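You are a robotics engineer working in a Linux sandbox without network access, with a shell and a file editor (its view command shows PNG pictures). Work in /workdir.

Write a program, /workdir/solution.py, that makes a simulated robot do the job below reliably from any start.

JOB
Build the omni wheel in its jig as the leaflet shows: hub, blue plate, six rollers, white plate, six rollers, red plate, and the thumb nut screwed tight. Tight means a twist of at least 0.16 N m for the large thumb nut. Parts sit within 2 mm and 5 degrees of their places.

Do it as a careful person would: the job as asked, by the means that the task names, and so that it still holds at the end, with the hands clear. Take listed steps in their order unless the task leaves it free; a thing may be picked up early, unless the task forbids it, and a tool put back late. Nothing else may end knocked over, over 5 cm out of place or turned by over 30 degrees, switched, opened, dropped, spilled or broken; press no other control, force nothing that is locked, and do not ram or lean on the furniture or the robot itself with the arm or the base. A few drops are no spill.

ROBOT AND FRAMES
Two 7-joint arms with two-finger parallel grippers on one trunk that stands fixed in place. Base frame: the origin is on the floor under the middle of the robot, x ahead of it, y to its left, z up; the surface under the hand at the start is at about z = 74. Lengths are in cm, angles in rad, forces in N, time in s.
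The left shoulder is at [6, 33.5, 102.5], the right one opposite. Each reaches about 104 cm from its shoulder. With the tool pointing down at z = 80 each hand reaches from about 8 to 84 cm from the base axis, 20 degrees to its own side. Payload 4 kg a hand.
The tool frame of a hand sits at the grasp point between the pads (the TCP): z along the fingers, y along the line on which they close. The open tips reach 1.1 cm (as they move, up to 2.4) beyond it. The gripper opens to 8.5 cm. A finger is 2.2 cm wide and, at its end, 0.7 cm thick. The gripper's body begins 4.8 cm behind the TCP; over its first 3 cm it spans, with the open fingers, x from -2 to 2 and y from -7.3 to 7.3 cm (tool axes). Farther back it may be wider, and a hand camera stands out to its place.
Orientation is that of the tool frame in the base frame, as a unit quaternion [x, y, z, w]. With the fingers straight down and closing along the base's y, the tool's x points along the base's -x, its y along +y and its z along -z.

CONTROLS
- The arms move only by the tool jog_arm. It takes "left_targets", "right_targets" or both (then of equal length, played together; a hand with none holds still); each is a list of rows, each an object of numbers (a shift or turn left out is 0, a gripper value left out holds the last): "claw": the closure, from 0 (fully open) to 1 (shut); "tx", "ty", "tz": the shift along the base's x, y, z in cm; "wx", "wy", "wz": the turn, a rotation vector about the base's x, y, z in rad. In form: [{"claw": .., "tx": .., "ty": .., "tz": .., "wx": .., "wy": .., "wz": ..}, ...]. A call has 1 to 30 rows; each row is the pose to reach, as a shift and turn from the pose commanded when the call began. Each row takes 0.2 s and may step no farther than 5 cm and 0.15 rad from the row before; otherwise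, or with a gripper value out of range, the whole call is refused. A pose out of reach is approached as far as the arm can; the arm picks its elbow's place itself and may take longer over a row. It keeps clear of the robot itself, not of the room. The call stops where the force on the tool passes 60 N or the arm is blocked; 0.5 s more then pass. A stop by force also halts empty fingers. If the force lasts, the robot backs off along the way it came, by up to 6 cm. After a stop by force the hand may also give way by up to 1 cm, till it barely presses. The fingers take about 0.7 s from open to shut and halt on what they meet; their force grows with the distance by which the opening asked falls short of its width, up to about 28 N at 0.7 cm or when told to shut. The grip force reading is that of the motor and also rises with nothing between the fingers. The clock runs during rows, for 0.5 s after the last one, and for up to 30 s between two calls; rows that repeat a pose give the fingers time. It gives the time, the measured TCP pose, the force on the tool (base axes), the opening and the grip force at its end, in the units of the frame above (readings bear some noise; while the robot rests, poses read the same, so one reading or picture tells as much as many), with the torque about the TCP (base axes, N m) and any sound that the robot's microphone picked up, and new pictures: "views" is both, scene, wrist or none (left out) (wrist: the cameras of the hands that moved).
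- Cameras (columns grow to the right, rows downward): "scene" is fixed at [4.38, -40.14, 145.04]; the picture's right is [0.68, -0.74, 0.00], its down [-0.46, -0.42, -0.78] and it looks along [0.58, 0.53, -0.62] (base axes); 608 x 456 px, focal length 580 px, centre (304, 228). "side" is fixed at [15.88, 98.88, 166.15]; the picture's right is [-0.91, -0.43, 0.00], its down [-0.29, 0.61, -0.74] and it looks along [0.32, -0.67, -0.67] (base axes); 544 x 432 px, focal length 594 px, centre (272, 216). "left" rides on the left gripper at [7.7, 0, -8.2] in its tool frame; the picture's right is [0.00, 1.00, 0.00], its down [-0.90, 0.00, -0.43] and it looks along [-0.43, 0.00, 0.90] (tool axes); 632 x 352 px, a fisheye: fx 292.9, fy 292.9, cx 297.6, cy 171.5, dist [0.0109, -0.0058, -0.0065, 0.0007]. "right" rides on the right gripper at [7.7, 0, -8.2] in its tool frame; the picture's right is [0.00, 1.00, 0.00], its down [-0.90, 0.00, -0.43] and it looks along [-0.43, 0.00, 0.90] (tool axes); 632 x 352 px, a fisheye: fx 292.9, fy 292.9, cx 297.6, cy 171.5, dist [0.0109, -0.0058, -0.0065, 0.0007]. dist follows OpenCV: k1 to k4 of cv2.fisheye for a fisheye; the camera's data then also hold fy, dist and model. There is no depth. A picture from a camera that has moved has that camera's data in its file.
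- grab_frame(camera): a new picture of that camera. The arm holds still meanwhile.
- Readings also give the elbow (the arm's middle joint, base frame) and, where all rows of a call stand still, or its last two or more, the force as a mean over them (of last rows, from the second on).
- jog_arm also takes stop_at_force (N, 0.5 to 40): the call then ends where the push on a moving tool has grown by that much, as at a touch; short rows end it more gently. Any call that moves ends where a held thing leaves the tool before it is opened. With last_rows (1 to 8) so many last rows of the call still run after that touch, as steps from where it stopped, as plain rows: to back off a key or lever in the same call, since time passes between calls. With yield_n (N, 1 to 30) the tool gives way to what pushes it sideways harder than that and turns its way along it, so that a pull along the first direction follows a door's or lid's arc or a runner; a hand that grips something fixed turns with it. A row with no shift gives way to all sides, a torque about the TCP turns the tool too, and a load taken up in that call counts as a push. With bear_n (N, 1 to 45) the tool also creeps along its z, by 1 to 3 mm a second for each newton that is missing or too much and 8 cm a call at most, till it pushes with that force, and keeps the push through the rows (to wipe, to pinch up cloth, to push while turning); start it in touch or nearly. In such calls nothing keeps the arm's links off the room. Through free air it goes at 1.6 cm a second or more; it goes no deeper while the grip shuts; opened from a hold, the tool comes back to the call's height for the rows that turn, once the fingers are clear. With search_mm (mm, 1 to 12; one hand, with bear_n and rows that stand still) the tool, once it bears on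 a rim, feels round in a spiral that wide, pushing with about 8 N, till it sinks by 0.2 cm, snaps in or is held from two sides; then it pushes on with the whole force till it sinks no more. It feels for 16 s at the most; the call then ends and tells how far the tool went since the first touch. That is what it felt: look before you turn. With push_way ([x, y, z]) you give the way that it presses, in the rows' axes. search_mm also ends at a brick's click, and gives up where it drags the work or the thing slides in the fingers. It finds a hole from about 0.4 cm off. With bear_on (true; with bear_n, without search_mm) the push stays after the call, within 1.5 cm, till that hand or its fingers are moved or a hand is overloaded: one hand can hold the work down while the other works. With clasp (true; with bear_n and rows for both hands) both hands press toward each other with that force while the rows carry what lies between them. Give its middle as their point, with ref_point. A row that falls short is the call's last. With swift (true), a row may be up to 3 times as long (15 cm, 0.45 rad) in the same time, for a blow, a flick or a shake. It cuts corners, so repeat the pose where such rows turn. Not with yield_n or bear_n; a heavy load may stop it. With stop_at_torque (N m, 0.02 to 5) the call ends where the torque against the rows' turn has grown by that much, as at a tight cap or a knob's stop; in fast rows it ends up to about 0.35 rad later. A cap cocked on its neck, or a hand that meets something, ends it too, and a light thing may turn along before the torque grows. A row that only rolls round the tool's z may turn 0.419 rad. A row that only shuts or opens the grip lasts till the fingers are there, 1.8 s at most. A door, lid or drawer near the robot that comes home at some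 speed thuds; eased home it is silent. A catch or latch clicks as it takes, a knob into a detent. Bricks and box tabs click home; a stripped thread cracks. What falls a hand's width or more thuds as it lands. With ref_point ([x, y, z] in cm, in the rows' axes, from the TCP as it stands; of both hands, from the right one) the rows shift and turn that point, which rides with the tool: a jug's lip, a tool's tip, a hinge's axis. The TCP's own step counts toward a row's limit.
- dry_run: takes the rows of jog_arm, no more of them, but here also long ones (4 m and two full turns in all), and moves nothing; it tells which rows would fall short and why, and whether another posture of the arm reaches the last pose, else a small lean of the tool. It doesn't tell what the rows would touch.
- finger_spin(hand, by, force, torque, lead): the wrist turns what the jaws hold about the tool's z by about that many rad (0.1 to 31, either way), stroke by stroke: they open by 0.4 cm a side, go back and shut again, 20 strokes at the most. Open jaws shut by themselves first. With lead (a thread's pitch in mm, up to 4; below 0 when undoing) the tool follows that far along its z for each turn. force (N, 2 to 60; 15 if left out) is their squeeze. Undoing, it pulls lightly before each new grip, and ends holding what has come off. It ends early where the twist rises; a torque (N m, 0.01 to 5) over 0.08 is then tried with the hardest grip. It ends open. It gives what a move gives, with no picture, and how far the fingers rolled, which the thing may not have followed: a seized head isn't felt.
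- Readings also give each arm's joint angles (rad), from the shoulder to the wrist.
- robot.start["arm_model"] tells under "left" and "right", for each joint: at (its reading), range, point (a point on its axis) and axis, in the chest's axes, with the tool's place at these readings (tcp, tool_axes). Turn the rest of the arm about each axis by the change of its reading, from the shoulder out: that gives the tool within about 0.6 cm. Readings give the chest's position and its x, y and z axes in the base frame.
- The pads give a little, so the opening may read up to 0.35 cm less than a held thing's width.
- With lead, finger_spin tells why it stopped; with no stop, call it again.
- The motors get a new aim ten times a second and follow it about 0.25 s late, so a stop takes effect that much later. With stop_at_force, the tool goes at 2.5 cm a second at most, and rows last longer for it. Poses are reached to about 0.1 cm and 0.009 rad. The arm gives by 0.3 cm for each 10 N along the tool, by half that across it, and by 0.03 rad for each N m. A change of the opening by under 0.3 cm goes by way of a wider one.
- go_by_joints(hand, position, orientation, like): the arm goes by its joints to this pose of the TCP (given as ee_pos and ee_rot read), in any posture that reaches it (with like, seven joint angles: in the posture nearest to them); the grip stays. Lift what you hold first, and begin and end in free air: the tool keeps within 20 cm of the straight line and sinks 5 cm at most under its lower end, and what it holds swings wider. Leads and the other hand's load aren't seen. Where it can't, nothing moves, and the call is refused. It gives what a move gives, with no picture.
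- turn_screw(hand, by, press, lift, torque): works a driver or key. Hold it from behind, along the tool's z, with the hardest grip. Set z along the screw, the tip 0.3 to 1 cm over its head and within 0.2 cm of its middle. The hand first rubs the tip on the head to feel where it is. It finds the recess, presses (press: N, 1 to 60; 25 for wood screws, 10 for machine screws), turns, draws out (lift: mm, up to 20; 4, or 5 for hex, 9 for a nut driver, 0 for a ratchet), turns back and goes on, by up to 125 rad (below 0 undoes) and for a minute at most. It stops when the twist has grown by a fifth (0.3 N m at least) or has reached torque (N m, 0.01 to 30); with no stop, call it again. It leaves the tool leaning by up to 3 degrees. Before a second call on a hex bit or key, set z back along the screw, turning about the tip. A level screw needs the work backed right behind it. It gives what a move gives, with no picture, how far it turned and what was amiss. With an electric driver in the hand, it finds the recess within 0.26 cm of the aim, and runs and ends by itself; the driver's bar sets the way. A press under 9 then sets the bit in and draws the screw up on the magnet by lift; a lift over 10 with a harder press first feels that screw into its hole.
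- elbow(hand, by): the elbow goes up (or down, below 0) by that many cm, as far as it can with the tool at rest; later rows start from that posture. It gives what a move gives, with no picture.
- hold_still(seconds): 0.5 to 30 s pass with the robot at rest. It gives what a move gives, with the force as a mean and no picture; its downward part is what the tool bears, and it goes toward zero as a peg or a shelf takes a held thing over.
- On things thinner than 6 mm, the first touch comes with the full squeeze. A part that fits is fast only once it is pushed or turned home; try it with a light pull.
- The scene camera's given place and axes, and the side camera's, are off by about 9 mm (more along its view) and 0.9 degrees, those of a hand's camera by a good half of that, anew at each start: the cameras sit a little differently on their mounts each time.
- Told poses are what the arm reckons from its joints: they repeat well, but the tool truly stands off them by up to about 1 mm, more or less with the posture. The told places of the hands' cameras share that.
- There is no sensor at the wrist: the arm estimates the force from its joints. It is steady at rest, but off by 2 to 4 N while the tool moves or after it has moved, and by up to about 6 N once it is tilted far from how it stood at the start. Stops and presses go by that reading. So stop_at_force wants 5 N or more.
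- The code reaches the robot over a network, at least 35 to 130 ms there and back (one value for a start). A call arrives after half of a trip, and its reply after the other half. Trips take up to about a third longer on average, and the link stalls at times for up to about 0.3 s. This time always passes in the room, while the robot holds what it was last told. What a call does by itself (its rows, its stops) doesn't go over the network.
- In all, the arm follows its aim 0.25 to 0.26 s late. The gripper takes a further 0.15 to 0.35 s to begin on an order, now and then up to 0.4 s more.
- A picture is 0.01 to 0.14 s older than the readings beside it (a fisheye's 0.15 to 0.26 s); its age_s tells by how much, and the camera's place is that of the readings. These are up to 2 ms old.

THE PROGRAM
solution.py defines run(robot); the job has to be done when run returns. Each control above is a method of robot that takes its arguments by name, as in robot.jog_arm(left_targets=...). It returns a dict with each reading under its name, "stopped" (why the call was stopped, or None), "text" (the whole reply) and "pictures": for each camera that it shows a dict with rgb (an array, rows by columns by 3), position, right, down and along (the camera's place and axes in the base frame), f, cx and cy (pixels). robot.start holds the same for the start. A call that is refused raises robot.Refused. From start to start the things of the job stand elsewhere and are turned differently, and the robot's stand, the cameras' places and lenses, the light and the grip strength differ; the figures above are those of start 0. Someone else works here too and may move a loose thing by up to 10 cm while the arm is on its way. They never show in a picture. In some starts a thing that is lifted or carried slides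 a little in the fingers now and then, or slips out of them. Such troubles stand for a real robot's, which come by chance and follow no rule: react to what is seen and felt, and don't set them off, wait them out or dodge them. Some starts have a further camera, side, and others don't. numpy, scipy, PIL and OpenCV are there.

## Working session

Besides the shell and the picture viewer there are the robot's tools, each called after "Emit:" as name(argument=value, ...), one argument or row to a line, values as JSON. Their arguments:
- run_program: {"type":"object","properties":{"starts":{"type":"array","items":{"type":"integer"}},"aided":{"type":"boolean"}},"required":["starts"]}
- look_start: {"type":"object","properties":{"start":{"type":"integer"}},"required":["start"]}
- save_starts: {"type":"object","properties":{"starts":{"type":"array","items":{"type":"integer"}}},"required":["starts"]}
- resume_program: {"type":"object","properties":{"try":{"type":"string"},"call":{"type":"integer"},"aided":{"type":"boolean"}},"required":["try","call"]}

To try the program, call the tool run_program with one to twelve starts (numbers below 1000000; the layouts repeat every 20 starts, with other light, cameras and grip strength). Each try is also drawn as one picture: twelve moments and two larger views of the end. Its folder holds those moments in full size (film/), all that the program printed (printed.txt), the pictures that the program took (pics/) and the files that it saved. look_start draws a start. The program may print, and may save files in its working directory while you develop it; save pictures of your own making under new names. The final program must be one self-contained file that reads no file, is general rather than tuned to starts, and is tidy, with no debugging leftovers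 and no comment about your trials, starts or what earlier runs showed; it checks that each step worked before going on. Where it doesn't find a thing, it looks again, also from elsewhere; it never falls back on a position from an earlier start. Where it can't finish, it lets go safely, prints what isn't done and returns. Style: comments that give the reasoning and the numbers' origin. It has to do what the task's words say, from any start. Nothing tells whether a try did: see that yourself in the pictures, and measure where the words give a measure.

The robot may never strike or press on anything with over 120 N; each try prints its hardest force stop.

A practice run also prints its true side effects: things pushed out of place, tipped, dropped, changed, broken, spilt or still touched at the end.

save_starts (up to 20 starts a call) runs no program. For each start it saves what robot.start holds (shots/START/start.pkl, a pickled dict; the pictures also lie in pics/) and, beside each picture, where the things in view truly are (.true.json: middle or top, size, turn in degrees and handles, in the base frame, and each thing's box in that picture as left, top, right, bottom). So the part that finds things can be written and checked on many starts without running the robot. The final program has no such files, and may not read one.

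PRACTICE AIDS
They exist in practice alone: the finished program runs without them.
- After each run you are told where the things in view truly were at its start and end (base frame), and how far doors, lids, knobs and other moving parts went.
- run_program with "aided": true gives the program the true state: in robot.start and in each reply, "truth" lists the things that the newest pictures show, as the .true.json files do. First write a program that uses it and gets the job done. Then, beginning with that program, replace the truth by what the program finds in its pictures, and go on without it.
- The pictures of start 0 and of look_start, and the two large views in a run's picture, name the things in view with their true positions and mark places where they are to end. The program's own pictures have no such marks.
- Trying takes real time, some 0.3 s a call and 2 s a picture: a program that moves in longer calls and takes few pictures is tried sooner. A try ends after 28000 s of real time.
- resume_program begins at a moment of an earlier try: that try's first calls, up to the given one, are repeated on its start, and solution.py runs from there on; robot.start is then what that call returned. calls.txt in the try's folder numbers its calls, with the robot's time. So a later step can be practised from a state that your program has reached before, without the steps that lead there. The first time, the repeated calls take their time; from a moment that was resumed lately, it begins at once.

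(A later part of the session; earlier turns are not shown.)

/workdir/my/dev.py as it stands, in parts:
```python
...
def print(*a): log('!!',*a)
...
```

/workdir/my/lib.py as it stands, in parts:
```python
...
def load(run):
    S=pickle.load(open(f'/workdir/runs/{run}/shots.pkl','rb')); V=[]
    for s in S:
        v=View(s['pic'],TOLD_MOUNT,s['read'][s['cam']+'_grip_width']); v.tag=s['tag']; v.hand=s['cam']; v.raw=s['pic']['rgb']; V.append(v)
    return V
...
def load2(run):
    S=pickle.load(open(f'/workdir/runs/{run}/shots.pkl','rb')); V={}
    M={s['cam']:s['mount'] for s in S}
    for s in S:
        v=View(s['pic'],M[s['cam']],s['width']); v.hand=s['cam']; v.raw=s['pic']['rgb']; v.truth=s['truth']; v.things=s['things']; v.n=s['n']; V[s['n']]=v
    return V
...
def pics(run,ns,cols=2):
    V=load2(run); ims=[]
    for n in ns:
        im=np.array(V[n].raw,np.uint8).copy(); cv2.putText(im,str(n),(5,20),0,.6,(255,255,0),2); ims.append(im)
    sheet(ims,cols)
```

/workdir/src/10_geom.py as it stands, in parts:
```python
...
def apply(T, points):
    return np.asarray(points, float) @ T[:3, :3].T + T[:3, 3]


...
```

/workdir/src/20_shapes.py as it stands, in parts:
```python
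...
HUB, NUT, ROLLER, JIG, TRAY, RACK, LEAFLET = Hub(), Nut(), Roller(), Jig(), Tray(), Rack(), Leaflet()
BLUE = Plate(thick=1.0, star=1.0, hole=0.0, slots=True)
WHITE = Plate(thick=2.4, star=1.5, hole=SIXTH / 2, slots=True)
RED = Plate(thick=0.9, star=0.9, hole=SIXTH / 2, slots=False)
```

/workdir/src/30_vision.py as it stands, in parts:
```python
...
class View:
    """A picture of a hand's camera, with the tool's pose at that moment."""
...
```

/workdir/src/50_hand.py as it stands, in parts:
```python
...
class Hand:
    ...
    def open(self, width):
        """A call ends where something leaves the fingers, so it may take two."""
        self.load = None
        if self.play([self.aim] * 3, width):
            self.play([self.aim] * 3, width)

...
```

Emit:
run_program(
  starts=[0,2,5,8,9,10,11,18,1,7,12,15],
  aided=true,
)

```text
start 0: the program ran to its end; ended at 709 s after 334 calls; force stops 0; side effects: none; picture: runs/008_start0/film.png
truly, at the start (base frame, cm): hex hub middle [74.9, 35.9, 77.2], turned -11.0 degrees; lower plate middle [44.9, 26.3, 76.5], turned -83.0 degrees; roller middle [64.3, -25.9, 76.2], turned 157.0 degrees; roller middle [60.0, -24.0, 76.2], turned 157.0 degrees; roller middle [55.8, -22.2, 76.2], turned 157.0 degrees; roller middle [51.6, -20.4, 76.2], turned 157.0 degrees; roller middle [66.6, -20.3, 76.2], turned 157.0 degrees; roller middle [62.4, -18.5, 76.2], turned 157.0 degrees; middle plate middle [43.2, 39.8, 77.2], turned -83.0 degrees; roller middle [58.2, -16.7, 76.2], turned 157.0 degrees; roller middle [54.0, -14.9, 76.2], turned 157.0 degrees; roller middle [69.0, -14.8, 76.2], turned 157.0 degrees; roller middle [64.8, -13.0, 76.2], turned 157.0 degrees; roller middle [60.6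, -11.2, 76.2], turned 157.0 degrees; roller middle [56.4, -9.4, 76.2], turned 157.0 degrees; upper plate middle [57.8, 27.8, 76.4], turned -83.0 degrees
truly, at the end (base frame, cm): hex hub middle [54.5, 5.0, 77.7], turned -31.0 degrees; lower plate middle [54.5, 5.0, 76.3], turned -92.0 degrees; roller middle [50.0, 2.6, 76.5], turned -152.0 degrees; roller middle [58.9, 2.2, 76.5], turned 148.0 degrees; roller middle [50.2, 7.7, 76.5], turned 148.0 degrees; roller middle [54.7, 10.2, 76.5], turned -92.0 degrees; roller middle [54.3, -0.1, 76.5], turned 87.0 degrees; middle plate middle [54.5, 5.0, 78.0], turned -92.0 degrees; roller middle [49.4, 5.2, 78.9], turned 178.0 degrees; roller middle [59.7, 4.8, 78.9], turned 178.0 degrees; roller middle [56.9, 0.5, 78.9], turned 118.0 degrees; roller middle [57.2, 9.4, 78.9], turned -122.0 degrees; roller middle [52.1, 9.6, 78.9], turned 118.0 degrees; roller middle [51.8, 0.7, 78.9], turned -123.0 degrees; upper plate middle [54.5, 5.0, 79.6], turned -92.0 degrees; large thumb nut middle [54.5, 5.0, 80.8], turned -130.0 degrees

start 2: the program ran to its end; ended at 530 s after 301 calls; force stops 0; side effects: none; picture: runs/008_start2/film.png
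truly, at the start (base frame, cm): hex hub middle [51.7, 11.2, 77.2], turned 146.0 degrees; lower plate middle [62.8, 17.7, 76.5], turned -90.0 degrees; roller middle [60.3, -29.0, 76.2], turned 145.0 degrees; roller middle [56.6, -26.4, 76.2], turned 145.0 degrees; roller middle [52.8, -23.7, 76.2], turned 145.0 degrees; roller middle [49.1, -21.1, 76.2], turned 145.0 degrees; roller middle [63.8, -24.2, 76.2], turned 145.0 degrees; roller middle [60.1, -21.5, 76.2], turned 145.0 degrees; middle plate middle [62.8, 31.3, 77.2], turned -90.0 degrees; roller middle [56.3, -18.8, 76.2], turned 145.0 degrees; roller middle [52.6, -16.2, 76.2], turned 145.0 degrees; roller middle [67.3, -19.3, 76.2], turned 145.0 degrees; roller middle [63.5, -16.6, 76.2], turned 145.0 degrees; roller middle [59.8, -13.9, 76.2], turned 145.0 degrees; roller middle [56.0, -11.3, 76.2], turned 145.0 degrees; upper plate middle [75.8, 17.7, 76.4], turned -90.0 degrees
truly, at the end (base frame, cm): hex hub middle [64.5, 0.0, 77.7], turned 150.0 degrees; lower plate middle [64.5, 0.0, 76.3], turned -91.0 degrees; roller middle [69.0, -2.6, 76.5], turned 148.0 degrees; roller middle [60.1, 2.7, 76.5], turned 149.0 degrees; roller middle [60.0, -2.4, 76.5], turned -151.0 degrees; roller middle [64.5, -5.1, 76.5], turned 88.0 degrees; roller middle [64.6, 5.2, 76.5], turned -91.0 degrees; roller middle [69.0, 2.5, 76.5], turned -151.0 degrees; middle plate middle [64.5, 0.0, 78.0], turned -91.0 degrees; roller middle [59.4, 0.2, 78.9], turned 178.0 degrees; roller middle [67.0, -4.5, 78.9], turned 119.0 degrees; roller middle [62.1, 4.6, 78.9], turned 119.0 degrees; roller middle [61.8, -4.3, 78.9], turned -122.0 degrees; roller middle [67.2, 4.4, 78.9], turned -122.0 degrees; roller middle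 [69.7, -0.1, 78.9], turned 179.0 degrees; upper plate middle [64.5, 0.0, 79.6], turned -91.0 degrees

start 5: the program ran to its end; ended at 806 s after 356 calls; force stops 0; side effects: none; picture: runs/008_start5/film.png
truly, at the start (base frame, cm): hex hub middle [70.0, 8.6, 77.2], turned 63.0 degrees; lower plate middle [49.8, 29.4, 76.5], turned -92.0 degrees; roller middle [61.2, -18.0, 76.2], turned -168.0 degrees; roller middle [56.7, -19.0, 76.2], turned -168.0 degrees; roller middle [52.2, -19.9, 76.2], turned -168.0 degrees; roller middle [47.7, -20.9, 76.2], turned -168.0 degrees; roller middle [59.9, -12.1, 76.2], turned -168.0 degrees; roller middle [55.4, -13.1, 76.2], turned -168.0 degrees; middle plate middle [50.1, 43.0, 77.2], turned -92.0 degrees; roller middle [50.9, -14.1, 76.2], turned -168.0 degrees; roller middle [46.4, -15.1, 76.2], turned -168.0 degrees; roller middle [58.6, -6.3, 76.2], turned -168.0 degrees; roller middle [54.1, -7.2, 76.2], turned -168.0 degrees; roller middle [49.6, -8.2, 76.2], turned -168.0 degrees; roller middle [45.1, -9.2, 76.2], turned -168.0 degrees; upper plate middle [62.8, 29.0, 76.4], turned -92.0 degrees
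truly, at the end (base frame, cm): hex hub middle [59.5, 10.0, 77.7], turned 90.0 degrees; lower plate middle [59.5, 10.0, 76.3], turned -90.0 degrees; roller middle [55.1, 7.5, 76.5], turned -150.0 degrees; roller middle [59.6, 4.9, 76.5], turned -90.0 degrees; roller middle [64.0, 7.5, 76.5], turned 150.0 degrees; roller middle [55.1, 12.6, 76.5], turned 150.0 degrees; roller middle [64.0, 12.6, 76.5], turned -149.0 degrees; roller middle [59.5, 15.2, 76.5], turned -90.0 degrees; middle plate middle [59.5, 10.0, 78.0], turned -150.0 degrees; roller middle [57.0, 5.6, 78.9], turned -121.0 degrees; roller middle [54.4, 10.0, 78.9], turned -180.0 degrees; roller middle [62.1, 5.6, 78.9], turned 119.0 degrees; roller middle [57.0, 14.5, 78.9], turned 120.0 degrees; roller middle [62.1, 14.4, 78.9], turned -120.0 degrees; roller middle [64.7, 10.0, 78.9], turned 180.0 degrees; upper plate middle [59.5, 10.0, 79.6], turned -90.0 degrees

start 8: the program ran to its end; ended at 680 s after 311 calls; force stops 0; side effects: none; picture: runs/008_start8/film.png
truly, at the start (base frame, cm): hex hub middle [80.9, 24.6, 77.2], turned -71.0 degrees; lower plate middle [41.0, 11.2, 76.5], turned -86.0 degrees; roller middle [66.2, -33.4, 76.2], turned -164.0 degrees; roller middle [61.8, -34.6, 76.2], turned -164.0 degrees; roller middle [57.3, -35.9, 76.2], turned -164.0 degrees; roller middle [52.9, -37.1, 76.2], turned -164.0 degrees; roller middle [64.6, -27.6, 76.2], turned -164.0 degrees; roller middle [60.2, -28.8, 76.2], turned -164.0 degrees; middle plate middle [40.1, 24.8, 77.2], turned -86.0 degrees; roller middle [55.7, -30.1, 76.2], turned -164.0 degrees; roller middle [51.3, -31.3, 76.2], turned -164.0 degrees; roller middle [63.0, -21.8, 76.2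], turned -164.0 degrees; roller middle [58.5, -23.1, 76.2], turned -164.0 degrees; roller middle [54.1, -24.3, 76.2], turned -164.0 degrees; roller middle [49.7, -25.5, 76.2], turned -164.0 degrees; upper plate middle [54.0, 12.0, 76.4], turned -86.0 degrees
truly, at the end (base frame, cm): hex hub middle [54.5, -5.0, 77.7], turned -91.0 degrees; lower plate middle [54.5, -5.0, 76.3], turned -91.0 degrees; roller middle [50.0, -7.4, 76.5], turned -151.0 degrees; roller middle [54.4, -10.1, 76.5], turned -91.0 degrees; roller middle [58.9, -7.6, 76.5], turned 149.0 degrees; roller middle [50.2, -2.3, 76.5], turned 149.0 degrees; middle plate middle [54.5, -5.0, 78.0], turned -91.0 degrees; roller middle [57.1, -0.5, 78.9], turned -121.0 degrees; roller middle [51.9, -9.4, 78.9], turned -121.0 degrees; roller middle [59.7, -5.0, 78.9], turned 180.0 degrees; roller middle [49.3, -4.9, 78.9], turned 179.0 degrees; roller middle [57.1, -9.5, 78.9], turned 119.0 degrees; roller middle [52.0, -0.5, 78.9], turned 119.0 degrees; upper plate middle [54.5, -5.0, 79.6], turned -91.0 degrees; large thumb nut middle [54.5, -5.0, 80.8], turned -2.0 degrees; processor module middle [51.5, -48.4, 75.8], turned -90.0 degrees

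start 9: the program ran to its end; ended at 713 s after 322 calls; force stops 0; side effects: none; picture: runs/008_start9/film.png
truly, at the start (base frame, cm): hex hub middle [69.9, 7.8, 77.2], turned 58.0 degrees; lower plate middle [52.2, 22.7, 76.5], turned -91.0 degrees; roller middle [63.2, -21.6, 76.2], turned -167.0 degrees; roller middle [58.7, -22.7, 76.2], turned -167.0 degrees; roller middle [54.3, -23.7, 76.2], turned -167.0 degrees; roller middle [49.8, -24.7, 76.2], turned -167.0 degrees; roller middle [61.9, -15.8, 76.2], turned -167.0 degrees; roller middle [57.4, -16.8, 76.2], turned -167.0 degrees; middle plate middle [52.4, 36.3, 77.2], turned -91.0 degrees; roller middle [52.9, -17.8, 76.2], turned -167.0 degrees; roller middle [48.4, -18.9, 76.2], turned -167.0 degrees; roller middle [60.5, -9.9, 76.2], turned -167.0 degrees; roller middle [56.1, -11.0, 76.2], turned -167.0 degrees; roller middle [51.6, -12.0, 76.2], turned -167.0 degrees; roller middle [47.1, -13.0, 76.2], turned -167.0 degrees; upper plate middle [65.2, 22.6, 76.4], turned -91.0 degrees
truly, at the end (base frame, cm): hex hub middle [59.5, 5.0, 77.7], turned 30.0 degrees; lower plate middle [59.5, 5.0, 76.3], turned -91.0 degrees; roller middle [64.0, 7.6, 76.5], turned -151.0 degrees; roller middle [55.0, 2.5, 76.5], turned -151.0 degrees; roller middle [59.5, 10.2, 76.5], turned -91.0 degrees; roller middle [59.4, -0.1, 76.5], turned -91.0 degrees; roller middle [63.9, 2.4, 76.5], turned 150.0 degrees; roller middle [55.1, 7.7, 76.5], turned 149.0 degrees; middle plate middle [59.5, 5.0, 78.0], turned -91.0 degrees; roller middle [62.1, 9.4, 78.9], turned 59.0 degrees; roller middle [56.8, 0.6, 78.9], turned -121.0 degrees; roller middle [64.6, 5.0, 78.9], turned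 180.0 degrees; roller middle [54.4, 5.1, 78.9], turned 179.0 degrees; roller middle [62.0, 0.5, 78.9], turned 120.0 degrees; roller middle [57.0, 9.5, 78.9], turned 119.0 degrees; upper plate middle [59.5, 5.0, 79.6], turned -91.0 degrees

start 10: the program ran to its end; ended at 742 s after 354 calls; force stops 0; side effects: none; picture: runs/008_start10/film.png
truly, at the start (base frame, cm): hex hub middle [53.2, 4.3, 75.9], turned 15.0 degrees; lower plate middle [48.3, 12.0, 76.5], turned -58.0 degrees; roller middle [62.6, -31.3, 76.2], turned -165.0 degrees; roller middle [58.2, -32.5, 76.2], turned -165.0 degrees; roller middle [53.7, -33.7, 76.2], turned -165.0 degrees; roller middle [49.3, -35.0, 76.2], turned -165.0 degrees; roller middle [61.0, -25.5, 76.2], turned -165.0 degrees; roller middle [56.6, -26.7, 76.2], turned -165.0 degrees; middle plate middle [42.8, 24.3, 77.2], turned -66.0 degrees; roller middle [52.2, -28.0, 76.2], turned -165.0 degrees; roller middle [47.7, -29.2, 76.2], turned -165.0 degrees; roller middle [59.4, -19.7, 76.2], turned -165.0 degrees; roller middle [55.0, -20.9, 76.2], turned -165.0 degrees; roller middle [50.6, -22.2, 76.2], turned -165.0 degrees; roller middle [46.1, -23.4, 76.2], turned -165.0 degrees; upper plate middle [60.2, 17.3, 76.4], turned -66.0 degrees
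truly, at the end (base frame, cm): hex hub middle [54.5, -5.0, 77.7], turned -91.0 degrees; lower plate middle [54.5, -5.0, 76.3], turned -92.0 degrees; roller middle [59.1, -2.5, 76.5], turned -151.0 degrees; roller middle [50.0, -7.4, 76.5], turned -152.0 degrees; roller middle [54.7, 0.2, 76.5], turned -92.0 degrees; roller middle [54.3, -10.1, 76.5], turned -92.0 degrees; roller middle [58.9, -7.7, 76.5], turned 148.0 degrees; roller middle [50.2, -2.3, 76.5], turned 148.0 degrees; middle plate middle [54.5, -5.0, 78.0], turned -92.0 degrees; roller middle [57.3, -0.6, 78.9], turned -122.0 degrees; roller middle [51.8, -9.3, 78.9], turned -122.0 degrees; roller middle [59.7, -5.1, 78.9], turned 178.0 degrees; roller middle [49.4, -4.8, 78.9], turned 178.0 degrees; roller middle [57.0, -9.5, 78.9], turned 118.0 degrees; roller middle [52.1, -0.5, 78.9], turned 118.0 degrees; upper plate middle [54.5, -5.0, 79.6], turned -32.0 degrees

start 11: the program ran to its end; ended at 753 s after 322 calls; force stops 0; side effects: none; picture: runs/008_start11/film.png
truly, at the start (base frame, cm): hex hub middle [75.8, -3.4, 77.2], turned 90.0 degrees; lower plate middle [54.2, 17.6, 76.5], turned -105.0 degrees; roller middle [66.4, -35.8, 76.2], turned 166.0 degrees; roller middle [61.9, -34.7, 76.2], turned 166.0 degrees; roller middle [57.4, -33.6, 76.2], turned 166.0 degrees; roller middle [53.0, -32.4, 76.2], turned 166.0 degrees; roller middle [67.8, -29.9, 76.2], turned 166.0 degrees; roller middle [63.4, -28.8, 76.2], turned 166.0 degrees; middle plate middle [57.6, 30.7, 77.2], turned -105.0 degrees; roller middle [58.9, -27.7, 76.2], turned 166.0 degrees; roller middle [54.4, -26.6, 76.2], turned 166.0 degrees; roller middle [69.3, -24.1, 76.2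], turned 166.0 degrees; roller middle [64.8, -23.0, 76.2], turned 166.0 degrees; roller middle [60.3, -21.9, 76.2], turned 166.0 degrees; roller middle [55.9, -20.8, 76.2], turned 166.0 degrees; upper plate middle [66.8, 14.3, 76.4], turned -105.0 degrees
truly, at the end (base frame, cm): hex hub middle [59.7, -3.5, 76.2], turned 60.0 degrees; lower plate middle [54.2, 17.6, 76.5], turned -105.0 degrees; roller middle [66.4, -35.8, 76.2], turned 166.0 degrees; roller middle [61.9, -34.7, 76.2], turned 166.0 degrees; roller middle [57.4, -33.6, 76.2], turned 166.0 degrees; roller middle [53.0, -32.4, 76.2], turned 166.0 degrees; roller middle [67.8, -29.9, 76.2], turned 166.0 degrees; roller middle [63.4, -28.8, 76.2], turned 166.0 degrees; middle plate middle [57.6, 30.7, 77.2], turned -105.0 degrees; roller middle [58.9, -27.7, 76.2], turned 166.0 degrees; roller middle [54.4, -26.6, 76.2], turned 166.0 degrees; roller middle [69.3, -24.1, 76.2], turned 166.0 degrees; roller middle [64.8, -23.0, 76.2], turned 166.0 degrees; roller middle [60.3, -21.9, 76.2], turned 166.0 degrees; roller middle [55.9, -20.8, 76.2], turned 166.0 degrees; upper plate middle [66.8, 14.3, 76.4], turned -105.0 degrees

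start 18: the program ran to its end; ended at 711 s after 327 calls; force stops 0; side effects: none; picture: runs/008_start18/film.png
truly, at the start (base frame, cm): hex hub middle [58.9, 6.6, 77.6], turned -142.0 degrees; lower plate middle [53.2, 20.6, 76.5], turned -65.0 degrees; roller middle [62.9, -31.3, 76.2], turned 166.0 degrees; roller middle [58.4, -30.1, 76.2], turned 166.0 degrees; roller middle [53.9, -29.0, 76.2], turned 166.0 degrees; roller middle [49.5, -27.9, 76.2], turned 166.0 degrees; roller middle [64.3, -25.4, 76.2], turned 166.0 degrees; roller middle [59.9, -24.3, 76.2], turned 166.0 degrees; middle plate middle [47.4, 32.9, 77.2], turned -65.0 degrees; roller middle [55.4, -23.2, 76.2], turned 166.0 degrees; roller middle [51.0, -22.0, 76.2], turned 166.0 degrees; roller middle [65.8, -19.6, 76.2], turned 166.0 degrees; roller middle [61.4, -18.5, 76.2], turned 166.0 degrees; roller middle [56.9, -17.4, 76.2], turned 166.0 degrees; roller middle [52.4, -16.2, 76.2], turned 166.0 degrees; upper plate middle [65.0, 26.2, 76.4], turned -65.0 degrees
truly, at the end (base frame, cm): hex hub middle [59.5, 0.0, 77.7], turned -152.0 degrees; lower plate middle [59.5, 0.0, 76.3], turned -92.0 degrees; roller middle [55.0, -2.4, 76.5], turned -152.0 degrees; roller middle [64.1, 2.4, 76.5], turned -153.0 degrees; roller middle [63.9, -2.7, 76.5], turned 148.0 degrees; roller middle [55.2, 2.8, 76.5], turned 148.0 degrees; roller middle [59.7, 5.2, 76.5], turned -92.0 degrees; roller middle [59.3, -5.1, 76.5], turned -93.0 degrees; middle plate middle [59.5, 0.0, 78.0], turned -92.0 degrees; roller middle [64.7, -0.2, 78.9], turned 178.0 degrees; roller middle [54.4, 0.2, 78.9], turned 178.0 degrees; roller middle [62.3, 4.4, 78.9], turned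 -123.0 degrees; roller middle [56.8, -4.3, 78.9], turned -122.0 degrees; roller middle [61.9, -4.6, 78.9], turned 118.0 degrees; roller middle [57.2, 4.6, 78.9], turned 118.0 degrees; upper plate middle [59.5, 0.0, 79.6], turned -92.0 degrees

start 1: the program ran to its end; ended at 693 s after 329 calls; force stops 0; side effects: none; picture: runs/008_start1/film.png
truly, at the start (base frame, cm): hex hub middle [57.5, -0.3, 77.6], turned -144.0 degrees; lower plate middle [53.0, 12.6, 76.5], turned -91.0 degrees; roller middle [68.8, -31.5, 76.2], turned -170.0 degrees; roller middle [64.3, -32.3, 76.2], turned -170.0 degrees; roller middle [59.7, -33.2, 76.2], turned -170.0 degrees; roller middle [55.2, -34.0, 76.2], turned -170.0 degrees; roller middle [67.7, -25.6, 76.2], turned -170.0 degrees; roller middle [63.2, -26.4, 76.2], turned -170.0 degrees; middle plate middle [53.2, 26.2, 77.2], turned -91.0 degrees; roller middle [58.7, -27.2, 76.2], turned -170.0 degrees; roller middle [54.2, -28.1, 76.2], turned -170.0 degrees; roller middle [66.7, -19.7, 76.2], turned -170.0 degrees; roller middle [62.1, -20.5, 76.2], turned -170.0 degrees; roller middle [57.6, -21.3, 76.2], turned -170.0 degrees; roller middle [53.1, -22.2, 76.2], turned -170.0 degrees; upper plate middle [66.0, 12.5, 76.4], turned -91.0 degrees
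truly, at the end (base frame, cm): hex hub middle [54.5, -5.0, 77.7], turned -152.0 degrees; lower plate middle [54.5, -5.0, 76.3], turned -92.0 degrees; roller middle [59.0, -2.6, 76.5], turned -152.0 degrees; roller middle [49.9, -7.5, 76.5], turned -152.0 degrees; roller middle [54.7, 0.1, 76.5], turned -93.0 degrees; roller middle [54.3, -10.2, 76.5], turned -92.0 degrees; roller middle [58.9, -7.8, 76.5], turned 148.0 degrees; roller middle [50.1, -2.3, 76.5], turned 147.0 degrees; middle plate middle [54.5, -5.0, 78.0], turned -92.0 degrees; roller middle [57.2, -0.7, 78.9], turned -122.0 degrees; roller middle [51.7, -9.4, 78.9], turned -122.0 degrees; roller middle [59.7, -5.2, 78.9], turned 178.0 degrees; roller middle [49.4, -4.8, 78.9], turned 178.0 degrees; roller middle [56.9, -9.6, 78.9], turned 118.0 degrees; roller middle [52.1, -0.5, 78.9], turned 118.0 degrees; upper plate middle [54.5, -5.0, 79.6], turned -92.0 degrees

start 7: the program ran to its end; ended at 713 s after 334 calls; force stops 0; side effects: none; picture: runs/008_start7/film.png
truly, at the start (base frame, cm): hex hub middle [73.4, 46.8, 77.2], turned -26.0 degrees; lower plate middle [48.8, 25.1, 76.5], turned -73.0 degrees; roller middle [53.9, -23.3, 76.2], turned 156.0 degrees; roller middle [49.7, -21.4, 76.2], turned 156.0 degrees; roller middle [45.5, -19.5, 76.2], turned 156.0 degrees; roller middle [41.3, -17.7, 76.2], turned 156.0 degrees; roller middle [56.3, -17.8, 76.2], turned 156.0 degrees; roller middle [52.1, -15.9, 76.2], turned 156.0 degrees; middle plate middle [44.8, 38.2, 77.2], turned -73.0 degrees; roller middle [47.9, -14.0, 76.2], turned 156.0 degrees; roller middle [43.7, -12.2, 76.2], turned 156.0 degrees; roller middle [58.8, -12.3, 76.2],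 turned 156.0 degrees; roller middle [54.6, -10.4, 76.2], turned 156.0 degrees; roller middle [50.3, -8.6, 76.2], turned 156.0 degrees; roller middle [46.1, -6.7, 76.2], turned 156.0 degrees; upper plate middle [61.2, 28.9, 76.4], turned -73.0 degrees
truly, at the end (base frame, cm): hex hub middle [59.5, 5.0, 77.7], turned -90.0 degrees; lower plate middle [59.5, 5.0, 76.3], turned -92.0 degrees; roller middle [63.9, 2.3, 76.5], turned 148.0 degrees; roller middle [55.0, 2.6, 76.5], turned -152.0 degrees; roller middle [55.1, 7.7, 76.5], turned 148.0 degrees; roller middle [64.0, 7.4, 76.5], turned -151.0 degrees; roller middle [59.4, -0.1, 76.5], turned 88.0 degrees; roller middle [59.6, 10.1, 76.5], turned 88.0 degrees; middle plate middle [59.5, 5.0, 78.0], turned -91.0 degrees; roller middle [54.4, 5.2, 78.9], turned 179.0 degrees; roller middle [64.7, 4.9, 78.9], turned 179.0 degrees; roller middle [62.0, 0.5, 78.9], turned 119.0 degrees; roller middle [57.0, 9.5, 78.9], turned 119.0 degrees; roller middle [62.1, 9.4, 78.9], turned -121.0 degrees; roller middle [56.9, 0.6, 78.9], turned -121.0 degrees; upper plate middle [59.5, 5.0, 79.6], turned -91.0 degrees

start 12: the program ran to its end; ended at 539 s after 330 calls; force stops 0; side effects: omni roller is still touched; picture: runs/008_start12/film.png
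truly, at the start (base frame, cm): hex hub middle [74.0, -8.5, 77.2], turned -89.0 degrees; lower plate middle [52.0, 16.7, 76.5], turned -100.0 degrees; roller middle [69.3, -37.2, 76.2], turned 157.0 degrees; roller middle [65.0, -35.4, 76.2], turned 157.0 degrees; roller middle [60.8, -33.6, 76.2], turned 157.0 degrees; roller middle [56.6, -31.7, 76.2], turned 157.0 degrees; roller middle [71.6, -31.6, 76.2], turned 157.0 degrees; roller middle [67.4, -29.8, 76.2], turned 157.0 degrees; middle plate middle [54.4, 30.1, 77.2], turned -100.0 degrees; roller middle [63.2, -28.0, 76.2], turned 157.0 degrees; roller middle [58.9, -26.2, 76.2], turned 157.0 degrees; roller middle [74.0, -26.1, 76.2], turned 157.0 degrees; roller middle [69.7, -24.3, 76.2], turned 157.0 degrees; roller middle [65.5, -22.5, 76.2], turned 157.0 degrees; roller middle [61.3, -20.7, 76.2], turned 157.0 degrees; upper plate middle [64.8, 14.5, 76.4], turned -100.0 degrees
truly, at the end (base frame, cm): hex hub middle [59.5, -5.0, 77.7], turned -88.0 degrees; lower plate middle [59.5, -5.0, 76.3], turned -88.0 degrees; roller middle [63.9, -2.2, 76.5], turned -148.0 degrees; roller middle [55.2, -7.7, 76.5], turned -148.0 degrees; roller middle [64.1, -7.3, 76.5], turned 152.0 degrees; roller middle [55.0, -2.6, 76.5], turned 152.0 degrees; roller middle [59.4, 0.2, 76.5], turned -88.0 degrees; roller middle [59.7, -10.1, 76.5], turned 91.0 degrees; middle plate middle [59.5, -5.0, 78.0], turned -88.0 degrees; roller middle [64.7, -4.8, 78.9], turned -178.0 degrees; roller middle [54.4, -5.2, 78.9], turned -178.0 degrees; roller middle [62.3, -9.4, 78.9], turned 122.0 degrees; roller middle [61.9, -0.5, 78.9], turned -118.0 degrees; roller middle [56.8, -0.6, 78.9], turned 123.0 degrees;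 roller middle [11.6, -2.5, 15.1], turned 84.0 degrees; upper plate middle [64.8, 14.5, 76.4], turned -100.0 degrees

start 15: the program ran to its end; ended at 692 s after 310 calls; force stops 0; side effects: none; picture: runs/008_start15/film.png
truly, at the start (base frame, cm): hex hub middle [40.4, -3.6, 77.2], turned -110.0 degrees; lower plate middle [54.5, 16.2, 76.5], turned -88.0 degrees; roller middle [63.3, -29.9, 76.2], turned -169.0 degrees; roller middle [58.8, -30.8, 76.2], turned -169.0 degrees; roller middle [54.3, -31.7, 76.2], turned -169.0 degrees; roller middle [49.8, -32.6, 76.2], turned -169.0 degrees; roller middle [62.2, -24.1, 76.2], turned -169.0 degrees; roller middle [57.7, -24.9, 76.2], turned -169.0 degrees; middle plate middle [53.9, 29.8, 77.2], turned -88.0 degrees; roller middle [53.1, -25.8, 76.2], turned -169.0 degrees; roller middle [48.6, -26.7, 76.2], turned -169.0 degrees; roller middle [61.0, -18.2, 76.2], turned -169.0 degrees; roller middle [56.5, -19.0, 76.2], turned -169.0 degrees; roller middle [52.0, -19.9, 76.2], turned -169.0 degrees; roller middle [47.5, -20.8, 76.2], turned -169.0 degrees; upper plate middle [67.5, 16.8, 76.4], turned -88.0 degrees
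truly, at the end (base frame, cm): hex hub middle [54.5, 0.0, 77.7], turned -92.0 degrees; lower plate middle [54.5, 0.0, 76.3], turned -93.0 degrees; roller middle [59.1, 2.4, 76.5], turned -153.0 degrees; roller middle [49.9, -2.3, 76.5], turned -153.0 degrees; roller middle [54.8, 5.1, 76.5], turned -93.0 degrees; roller middle [54.3, -5.2, 76.5], turned -93.0 degrees; roller middle [58.8, -2.8, 76.5], turned 147.0 degrees; roller middle [50.2, 2.8, 76.5], turned 148.0 degrees; middle plate middle [54.5, 0.0, 78.0], turned -93.0 degrees; roller middle [57.3, 4.3, 78.9], turned -124.0 degrees; roller middle [51.8, -4.3, 78.9], turned -123.0 degrees; roller middle [59.7, -0.3, 78.9], turned 177.0 degrees; roller middle [49.4, 0.3, 78.9], turned 177.0 degrees; roller middle [52.2, 4.5, 78.9], turned -63.0 degrees; roller middle [56.9, -4.6, 78.9], turned 117.0 degrees; upper plate middle [54.5, 0.0, 79.6], turned -93.0 degrees
```

```bash
cd /workdir; for i in 0 1 2 5 7 8 9 10 11 12 15 18; do echo "--- $i: $(tail -1 runs/008_start$i/log.txt)"; grep '!!' runs/008_start$i/log.txt | cut -c1-170; done
```

```text
--- 0: [334] cpu 23.65 pics 69
[334] !! The wheel is built and its nut is tight.
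--- 1: [329] cpu 22.02 pics 67
[329] !! The wheel is built and its nut is tight.
--- 2: [301] cpu 21.84 pics 63
[300] !! thumb nut: no hand can get at it
[300] !! thumb nut: no hand can get at it
[300] !! thumb nut: no hand can get at it
[300] !! thumb nut: no hand can get at it
[300] !! thumb nut: no hand can get at it
[300] !! thumb nut: no hand can get at it
[300] !! thumb nut: no hand can get at it
[300] !! thumb nut: no hand can get at it
[301] !! Not done: thumb nut, tightening
--- 5: [356] cpu 24.36 pics 74
[317] !! thumb nut: it slipped out of the fingers
[356] !! The wheel is built and its nut is tight.
--- 7: [334] cpu 23.11 pics 67
[334] !! The wheel is built and its nut is tight.
--- 8: [311] cpu 22.04 pics 67
[311] !! The wheel is built and its nut is tight.
--- 9: [322] cpu 22.47 pics 67
[322] !! The wheel is built and its nut is tight.
--- 10: [354] cpu 22.64 pics 73
[354] !! The wheel is built and its nut is tight.
--- 11: [322] cpu 104.00 pics 135
[41] !! hub: it slipped out of the fingers
[81] !! hub: it was not found
[121] !! hub: it was not found
[161] !! hub: it was not found
[201] !! hub: it was not found
[241] !! hub: it was not found
[281] !! hub: it was not found
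[321] !! hub: it was not found
[322] !! Not done: hub, blue plate, roller 1, roller 2, roller 3, roller 4, roller 5, roller 6, white plate, roller 7, roller 8, roller 9, roller 10, roller 11, roller 12
--- 12: [330] cpu 24.02 pics 71
[150] !! white plate: the grip missed
[307] !! roller 12: it slipped out of the fingers
[329] !! roller 12: no hand can get at it
[329] !! roller 12: no hand can get at it
[329] !! roller 12: no hand can get at it
[329] !! roller 12: no hand can get at it
[329] !! roller 12: no hand can get at it
[329] !! roller 12: no hand can get at it
[329] !! roller 12: no hand can get at it
[330] !! Not done: roller 12, red plate, thumb nut, tightening
--- 15: [310] cpu 22.40 pics 67
[310] !! The wheel is built and its nut is tight.
--- 18: [327] cpu 22.62 pics 68
[327] !! The wheel is built and its nut is tight.
```

```bash
cd /workdir && sed -n 1,32p runs/008_start11/log.txt | cut -c1-200; echo; sed -n 28,44p runs/008_start11/calls.txt | cut -c1-220; echo ---12; grep -n -A22 "== \['roller 12" runs/008_start12/log.txt | head -32 | cut -c1-200;  echo ---5; grep -A26 "== \['thumb" runs/008_start5/log.txt | head -44| cut -c1-200
```

```text
[17] survey [np.float64(0.94), np.float64(0.94)]
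[17] spot leaflet True 0.81 (50.94,55.12,74.01) y89.9 t0.0 
[17] spot jig True 0.98 (64.51,-4.90,74.30) y90.0 t0.2 
[17] spot rack False 0.44 (60.98,-28.19,75.41) y76.4 t0.8 
[17] spot blue plate True 0.82 (54.19,17.70,77.07) y15.3 t0.4 err(-0,1,1) tt0
[17] spot white plate True 0.92 (57.58,30.82,78.51) y45.3 t0.3 err(-0,1,1) tt0
[17] spot red plate True 0.85 (66.76,14.41,76.95) y45.3 t0.6 err(-0,1,1) tt0
[17] spot tray True 0.89 (61.83,22.66,74.96) y75.3 t0.1 
[17] spot thumb nut False 0.48 (90.67,24.74,75.98) y0.0 t4.0 
[17] spot hub True 0.71 (75.89,-3.38,73.77) y29.6 t0.1 err(1,0,-2) tt0
[33] survey [np.float64(0.94), np.float64(0.94)]
[33] spot rack True 0.91 (61.06,-28.20,76.27) y76.1 t0.1 
[33] spot thumb nut True 0.66 (91.19,24.59,75.67) y119.6 t2.1 
[33] == ['hub'] 87s
[38] refine hub 0.78 (75.74,-3.48,74.09) y27.9 t0.4 err(-1,-1,1) tt0
[38] grip right lean11 roll0.5
[40] width 1.88
[41] !! hub: it slipped out of the fingers
[41] == ['hub'] 107s
[47] spot hub False 0.32 (80.03,1.53,81.73) y-89.0 t111.5 err(49,-14,36) tt125
[63] survey [np.float64(0.94), np.float64(0.94)]
[63] spot hub False 0.37 (62.52,-4.11,76.12) y19.8 t103.9 err(49,-14,36) tt125
[81] survey [np.float64(0.94), np.float64(0.94)]
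[81] spot hub False 0.32 (60.87,-45.48,83.35) y19.6 t97.3 err(49,-14,36) tt125
[81] !! hub: it was not found
[81] == ['hub'] 196s
[87] spot hub False 0.29 (79.57,0.43,80.46) y-25.9 t99.4 err(49,-14,36) tt125
[103] survey [np.float64(0.94), np.float64(0.94)]
[103] spot hub False 0.35 (62.53,-4.06,75.97) y22.1 t102.3 err(49,-14,36) tt125
[121] survey [np.float64(0.94), np.float64(0.94)]
[121] spot hub False 0.39 (60.41,-51.47,81.07) y47.1 t109.4 err(49,-14,36) tt125
[121] !! hub: it was not found

28 79.6 s jog_arm
29 79.7 s grab_frame
30 83.3 s jog_arm
31 83.3 s grab_frame
32 86.9 s jog_arm
33 87.0 s grab_frame
34 93.4 s jog_arm
35 97.8 s jog_arm
36 97.8 s grab_frame
37 99.6 s jog_arm
38 99.7 s grab_frame
39 102.8 s jog_arm
40 104.6 s jog_arm
41 107.3 s jog_arm
42 110.4 s jog_arm
43 110.5 s grab_frame
44 115.5 s jog_arm
---12
115:[254] == ['roller 12'] 429s
116-[256] refine roller 12 0.70 (61.24,-20.81,76.25) y67.4 t0.0 err(-1,-1,0) tt90
117-[256] grip right lean0 roll2.2
118-[258] width 2.12
119-[260] held 0.92 (1.8,-0.0,0.4) (0.0,0.5,0.1) err(-2,0,3) tt89 base 0.97
120-[264]    > jog_arm stopped in row 6 (right hand): FORCE
121-[264] insert False (0.4,-0.0,12.5) lean1
122-[266] held 0.66 (1.6,0.1,0.2) (-0.0,0.2,-0.0) err(-3,1,6) tt89 base 0.98
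123-[274]    > jog_arm stopped in row 6 (right hand): FORCE
124-[274] insert False (-0.3,1.1,14.3) lean1
125-[276] held 0.65 (-0.3,0.2,0.1) (-0.0,0.2,-0.1) err(-3,2,6) tt81 base 0.99
126-[284]    > jog_arm stopped in row 6 (right hand): FORCE
127-[284] insert False (0.4,0.3,14.4) lean1
128-[286] held 0.58 (-0.1,0.1,0.2) (-0.0,0.2,-0.2) err(-3,2,6) tt80 base 0.99
129-[294]    > jog_arm stopped in row 6 (right hand): FORCE
130-[294] insert False (0.2,0.2,14.3) lean1
131-[296] held 0.57 (-0.0,0.0,0.2) (-0.0,0.2,-0.1) err(-3,2,7) tt80 base 0.99
132-[304]    > jog_arm stopped in row 5 (right hand): FORCE
133-[304] insert False (-0.8,0.5,14.0) lean1
134-[306] held 0.60 (-0.1,-0.0,0.2) (-0.0,0.2,-0.1) err(-3,1,7) tt79 base 0.99
135-[307]    > jog_arm stopped in row 10 (right hand): the held thing left the tool
136-[307] !! roller 12: it slipped out of the fingers
137:[307] == ['roller 12'] 490s
138-[308]    > jog_arm heard: thud
139-[313] spot roller 12 False 0.37 (56.62,-1.13,80.38) y29.8 t4.7 err(-129,2,26) tt90
140-[329] survey [np.float64(0.93), np.float64(0.95)]
141-[329] spot roller 12 True 0.70 (64.59,-4.77,78.96) y89.4 t7.3 err(-1,0,1) tt90
142-[329] !! roller 12: no hand can get at it
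143:[329] == ['roller 12'] 534s
144-[329] !! roller 12: no hand can get at it
145:[329] == ['roller 12'] 534s
146-[329] !! roller 12: no hand can get at it
---5
[298] == ['thumb nut'] 542s
[303] refine thumb nut 0.97 (81.78,36.93,75.29) y-120.0 t0.3 
[303] grip left lean11 roll5.6
[305] width 3.16
[308]    > jog_arm stopped in row 11 (left hand): FORCE
[310] aside (42.14,11.09,80.51) y-119.9 t11.7
[310] == ['thumb nut'] 572s
[314] refine thumb nut 0.92 (41.56,10.06,75.19) y150.1 t0.5 
[314] grip left lean0 roll4.2
[316] width 3.20
[317]    > jog_arm stopped in row 9 (left hand): the held thing left the tool
[317] !! thumb nut: it slipped out of the fingers
[317] == ['thumb nut'] 583s
[323] spot thumb nut True 0.89 (41.32,10.04,75.13) y-0.0 t0.8 
[327] refine thumb nut 0.90 (41.40,10.06,75.26) y0.0 t1.1 
[327] grip left lean0 roll0.6
[329] width 3.16
[332] held 0.68 (0.1,-0.0,0.3) (-0.4,-1.0,-0.0)  base 0.93
[334]    > jog_arm stopped in row 8 (left hand): FORCE
[335] insert True (0.7,0.3,-0.8) lean1
[338] check thumb nut True 0.85 (0.1,-0.0,-0.3)mm(-0.4,-0.5,-0.0)  twist-1.9
[338] == ['tightening'] 625s
[340]    > finger_spin fingers rolled: 12.008 strokes: 5
[342] refine red plate 0.95 (59.55,9.95,80.15) y55.7 t0.2 err(0,-0,1) tt0
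[342] refine thumb nut 0.85 (59.52,9.99,81.86) y28.1 t0.7 
[344]    > finger_spin fingers rolled: 12.008 strokes: 5
[346] refine red plate 0.96 (59.52,9.97,80.15) y55.6 t0.2 err(0,-0,1) tt0
[346] refine thumb nut 0.84 (59.51,10.01,81.58) y28.1 t0.8 
[348]    > finger_spin fingers rolled: 5.445 strokes: 4 stopped: the twist at the wrist rose to the torque asked for
[350] refine red plate 0.97 (59.52,9.97,80.11) y58.8 t0.2 err(0,-0,1) tt0
[350] refine thumb nut 0.79 (59.45,10.03,81.35) y28.1 t1.3 
[352]    > finger_spin fingers rolled: 0.052 strokes: 2 stopped: the twist at the wrist rose to the torque asked for
[354] refine red plate 0.97 (59.56,9.97,80.17) y59.4 t0.2 err(1,-0,1) tt0
[354] refine thumb nut 0.73 (59.49,10.00,81.43) y28.1 t0.8 
[356] !! The wheel is built and its nut is tight.
[356] cpu 24.36 pics 74
```

View /workdir/runs/008_start11/film.png

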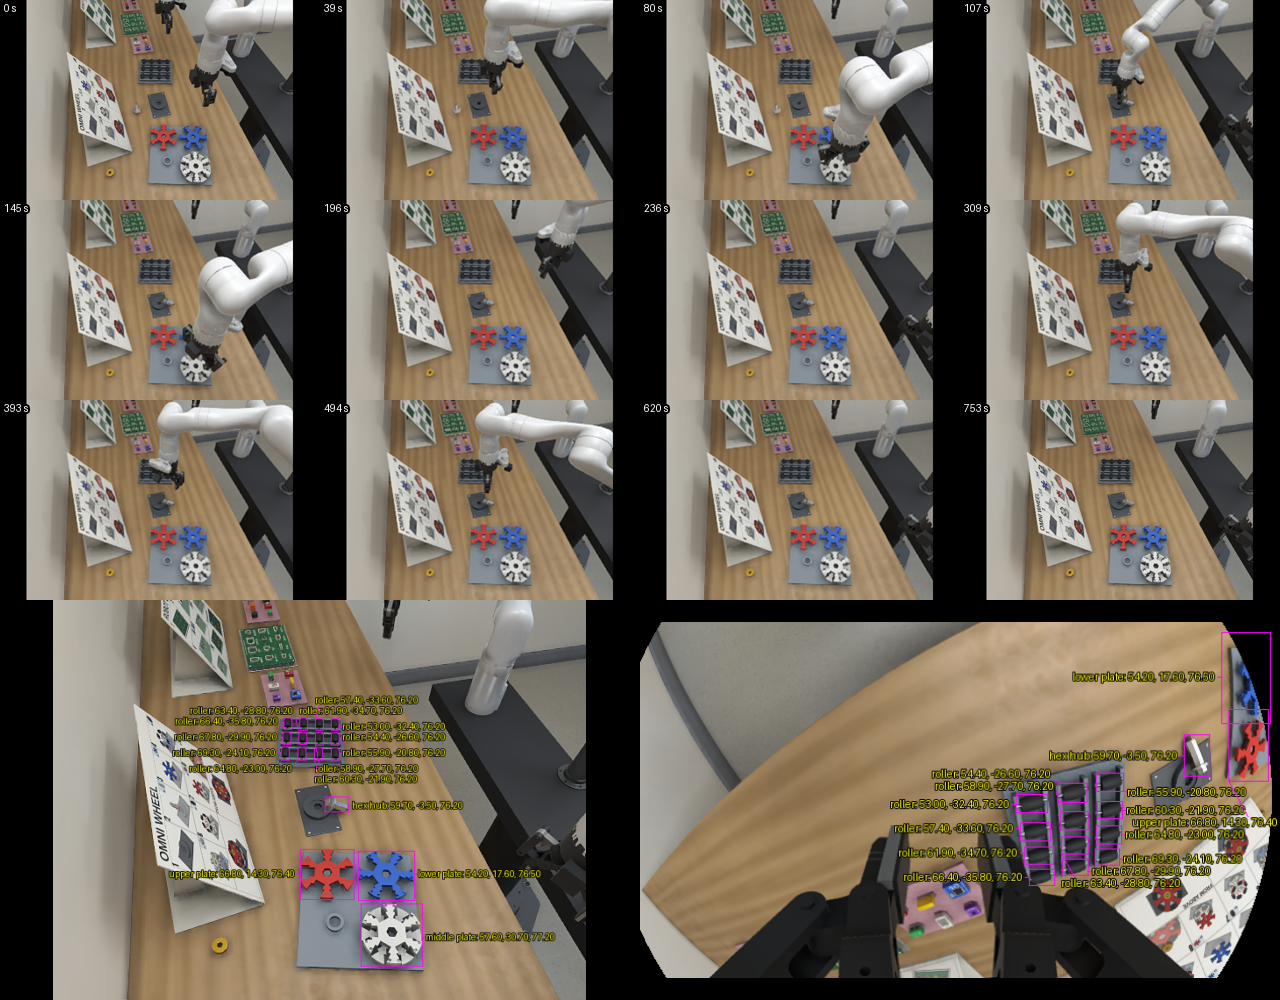

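```bash
cd /workdir/my && python - <<'E'
from lib import *
V=load2('008_start12'); print(list(V)[-22:])
pics('008_start12',[260,266,276,306])
E
grep -B3 -A12 'grip missed' ../runs/008_start12/log.txt | cut -c1-160;  grep -h "check roller" ../runs/008_start12/log.txt | cut -c1-160
```

```text
[230, 237, 239, 243, 254, 256, 260, 266, 276, 286, 296, 306, 309, 311, 313, 316, 318, 320, 323, 325, 327, 329]
[146] refine white plate 0.99 (54.33,30.08,78.41) y50.0 t0.1 err(-1,-0,0) tt0
[146] grip left lean0 roll0.4
[148]    > jog_arm stopped in row 3 (left hand): the held thing left the tool
[150] !! white plate: the grip missed
[150] == ['white plate'] 270s
[154] refine white plate 0.98 (54.20,30.03,78.43) y49.8 t0.1 err(-1,0,0) tt0
[154] grip left lean0 roll0.4
[162] width 5.47
[164] held 0.96 (-0.7,0.0,-0.2) (-0.1,-0.2,-0.0) err(-1,-0,0) tt0 base 0.19
[172]    > jog_arm stopped in row 11 (left hand): FORCE
[173] insert True (0.3,0.5,0.5) lean0
[176] check white plate True 0.98 (-0.2,0.2,-0.4)mm(-0.0,0.1,0.0) err(-0,-0,0) tt0 twist-0.9
[176] == ['roller 7'] 307s
[179] refine roller 7 0.78 (63.10,-28.15,76.25) y67.8 t0.0 err(-1,-2,0) tt90
[179] grip right lean0 roll2.0
[181] width 2.12
[79] check roller 1 True 0.95 (0.5,-0.3,0.3)mm(0.0,0.3,-0.3) err(0,-2,0) tt90 twist-0.4
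[90] check roller 2 True 0.88 (-0.3,-0.5,0.2)mm(-0.0,0.3,0.9) err(-1,-1,1) tt90 twist-0.3
[104] check roller 3 True 0.83 (0.1,0.1,0.1)mm(-0.0,0.2,-0.1) err(-1,-1,0) tt90 twist-0.3
[115] check roller 4 True 0.88 (0.4,-0.3,0.3)mm(-0.0,0.2,-0.2) err(-0,-1,1) tt90 twist-0.7
[127] check roller 5 True 0.90 (-0.5,-0.1,0.5)mm(0.0,0.4,0.1) err(-1,-1,0) tt90 twist-0.7
[140] check roller 6 True 0.82 (0.0,0.2,0.2)mm(0.0,0.3,-0.8) err(-0,-1,0) tt90 twist-0.8
[194] check roller 7 True 0.85 (0.2,-0.1,0.1)mm(0.0,0.3,-0.5) err(-0,-1,0) tt90 twist-1.1
[209] check roller 8 True 0.85 (-0.2,-0.0,-0.1)mm(0.0,0.1,0.9) err(-0,-1,1) tt90 twist-1.0
[224] check roller 9 True 0.85 (-0.1,0.2,0.3)mm(0.0,0.3,-0.4) err(0,-1,0) tt90 twist-1.0
[237] check roller 10 True 0.88 (-0.0,0.2,0.1)mm(0.0,0.2,-0.7) err(1,-0,0) tt90 twist-1.0
[254] check roller 11 True 0.83 (0.2,-0.1,-0.2)mm(0.0,0.1,1.6) err(-0,-1,1) tt90 twist-1.0
```

View /workdir/my/a.png

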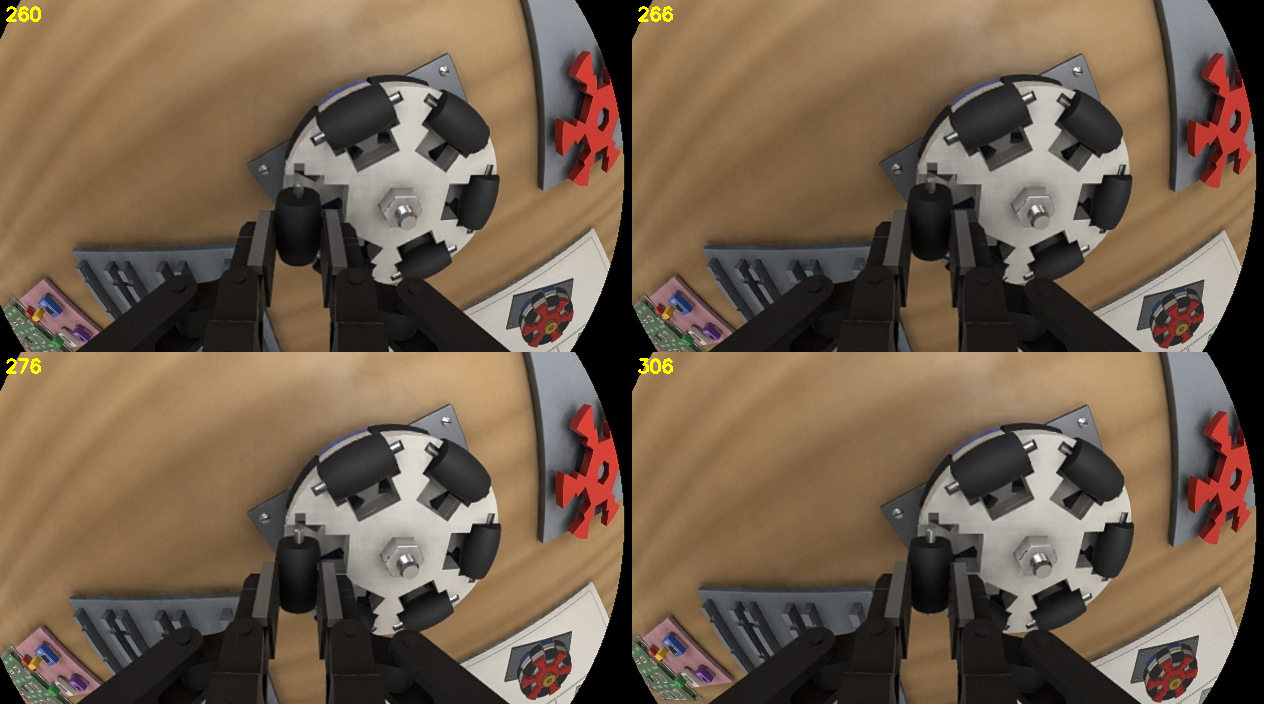

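```bash
cd /workdir/my && cat > h1.py <<'E'
from lib import *
import sys
NAMES={'hub':'hex hub','blu':'lower plate','whi':'middle plate','red':'upper plate','rol':'roller'}
SH={'hub':HUB,'blu':BLUE,'whi':WHITE,'red':RED,'rol':ROLLER}
for i in (0,1,2,5,7,8,9,10,12,15,18):
    S=pickle.load(open(f'/workdir/runs/008_start{i}/shots.pkl','rb')); out=[]
    for s in S:
        if s['load'] and s['load'][:3] in NAMES:
            v=View(s['pic'],s['mount'],s['width']); sh=SH[s['load'][:3]]
            m=apply(v.tool@s['hold'],(0,0,3.2 if sh is HUB else -getattr(sh,'thick',0)/2))
            c=[q for q in s['truth'] if q['name']==NAMES[s['load'][:3]]]
            if not c: continue
            q=min(c,key=lambda q:norm(m-q['centre'])); d=10*v.tool[:3,:3].T@(q['centre']-m)
            if norm(d)>1.7: out.append(f"{s['n']}:{s['load'][:3]}({d[0]:.0f},{d[1]:.0f},{d[2]:.0f})t{q['tilt']}w{s['width']}")
    print(i,*out)
E
python h1.py; sed -n 256,266p ../runs/008_start12/calls.txt
```

```text
0 55:blu(-1,0,1)t0w5.49 283:red(-1,0,1)t1w5.49
1 25:hub(-2,1,1)t0w1.89 141:rol(2,0,-0)t90w2.13
2
5 121:rol(-1,0,3)t90w2.12 244:rol(-1,0,2)t90w2.12
7 26:hub(-2,-0,-0)t0w1.91 89:rol(2,0,-1)t90w2.12 156:rol(2,-0,-1)t90w2.12 252:rol(3,1,-0)t90w2.12 263:rol(3,1,0)t90w2.12
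8
9 25:hub(-2,0,0)t1w1.88 77:rol(2,0,-0)t90w2.11 193:rol(1,1,-0)t90w2.11
10 42:hub(-2,0,0)t0w1.93
12 50:blu(-0,0,4)t1w5.47 68:rol(2,0,-1)t90w2.12 85:rol(1,1,1)t89w2.12 122:rol(0,1,2)t92w2.12 200:rol(2,-0,-0)t90w2.12 260:rol(0,0,3)t89w2.12 266:rol(-1,1,6)t89w1.84 276:rol(-4,0,7)t81w1.8 286:rol(-4,-0,7)t80w1.8 296:rol(-3,-0,7)t80w1.77 306:rol(-3,0,7)t79w1.77
15 25:hub(-0,-0,2)t0w1.88
18 198:rol(2,-1,-0)t90w2.11
256 432.4 s grab_frame
257 435.4 s jog_arm
258 437.0 s jog_arm
259 441.5 s jog_arm
260 441.6 s grab_frame
261 443.3 s jog_arm
262 444.1 s jog_arm
263 444.9 s jog_arm
264 446.8 s jog_arm
265 448.3 s jog_arm
266 448.4 s grab_frame
```

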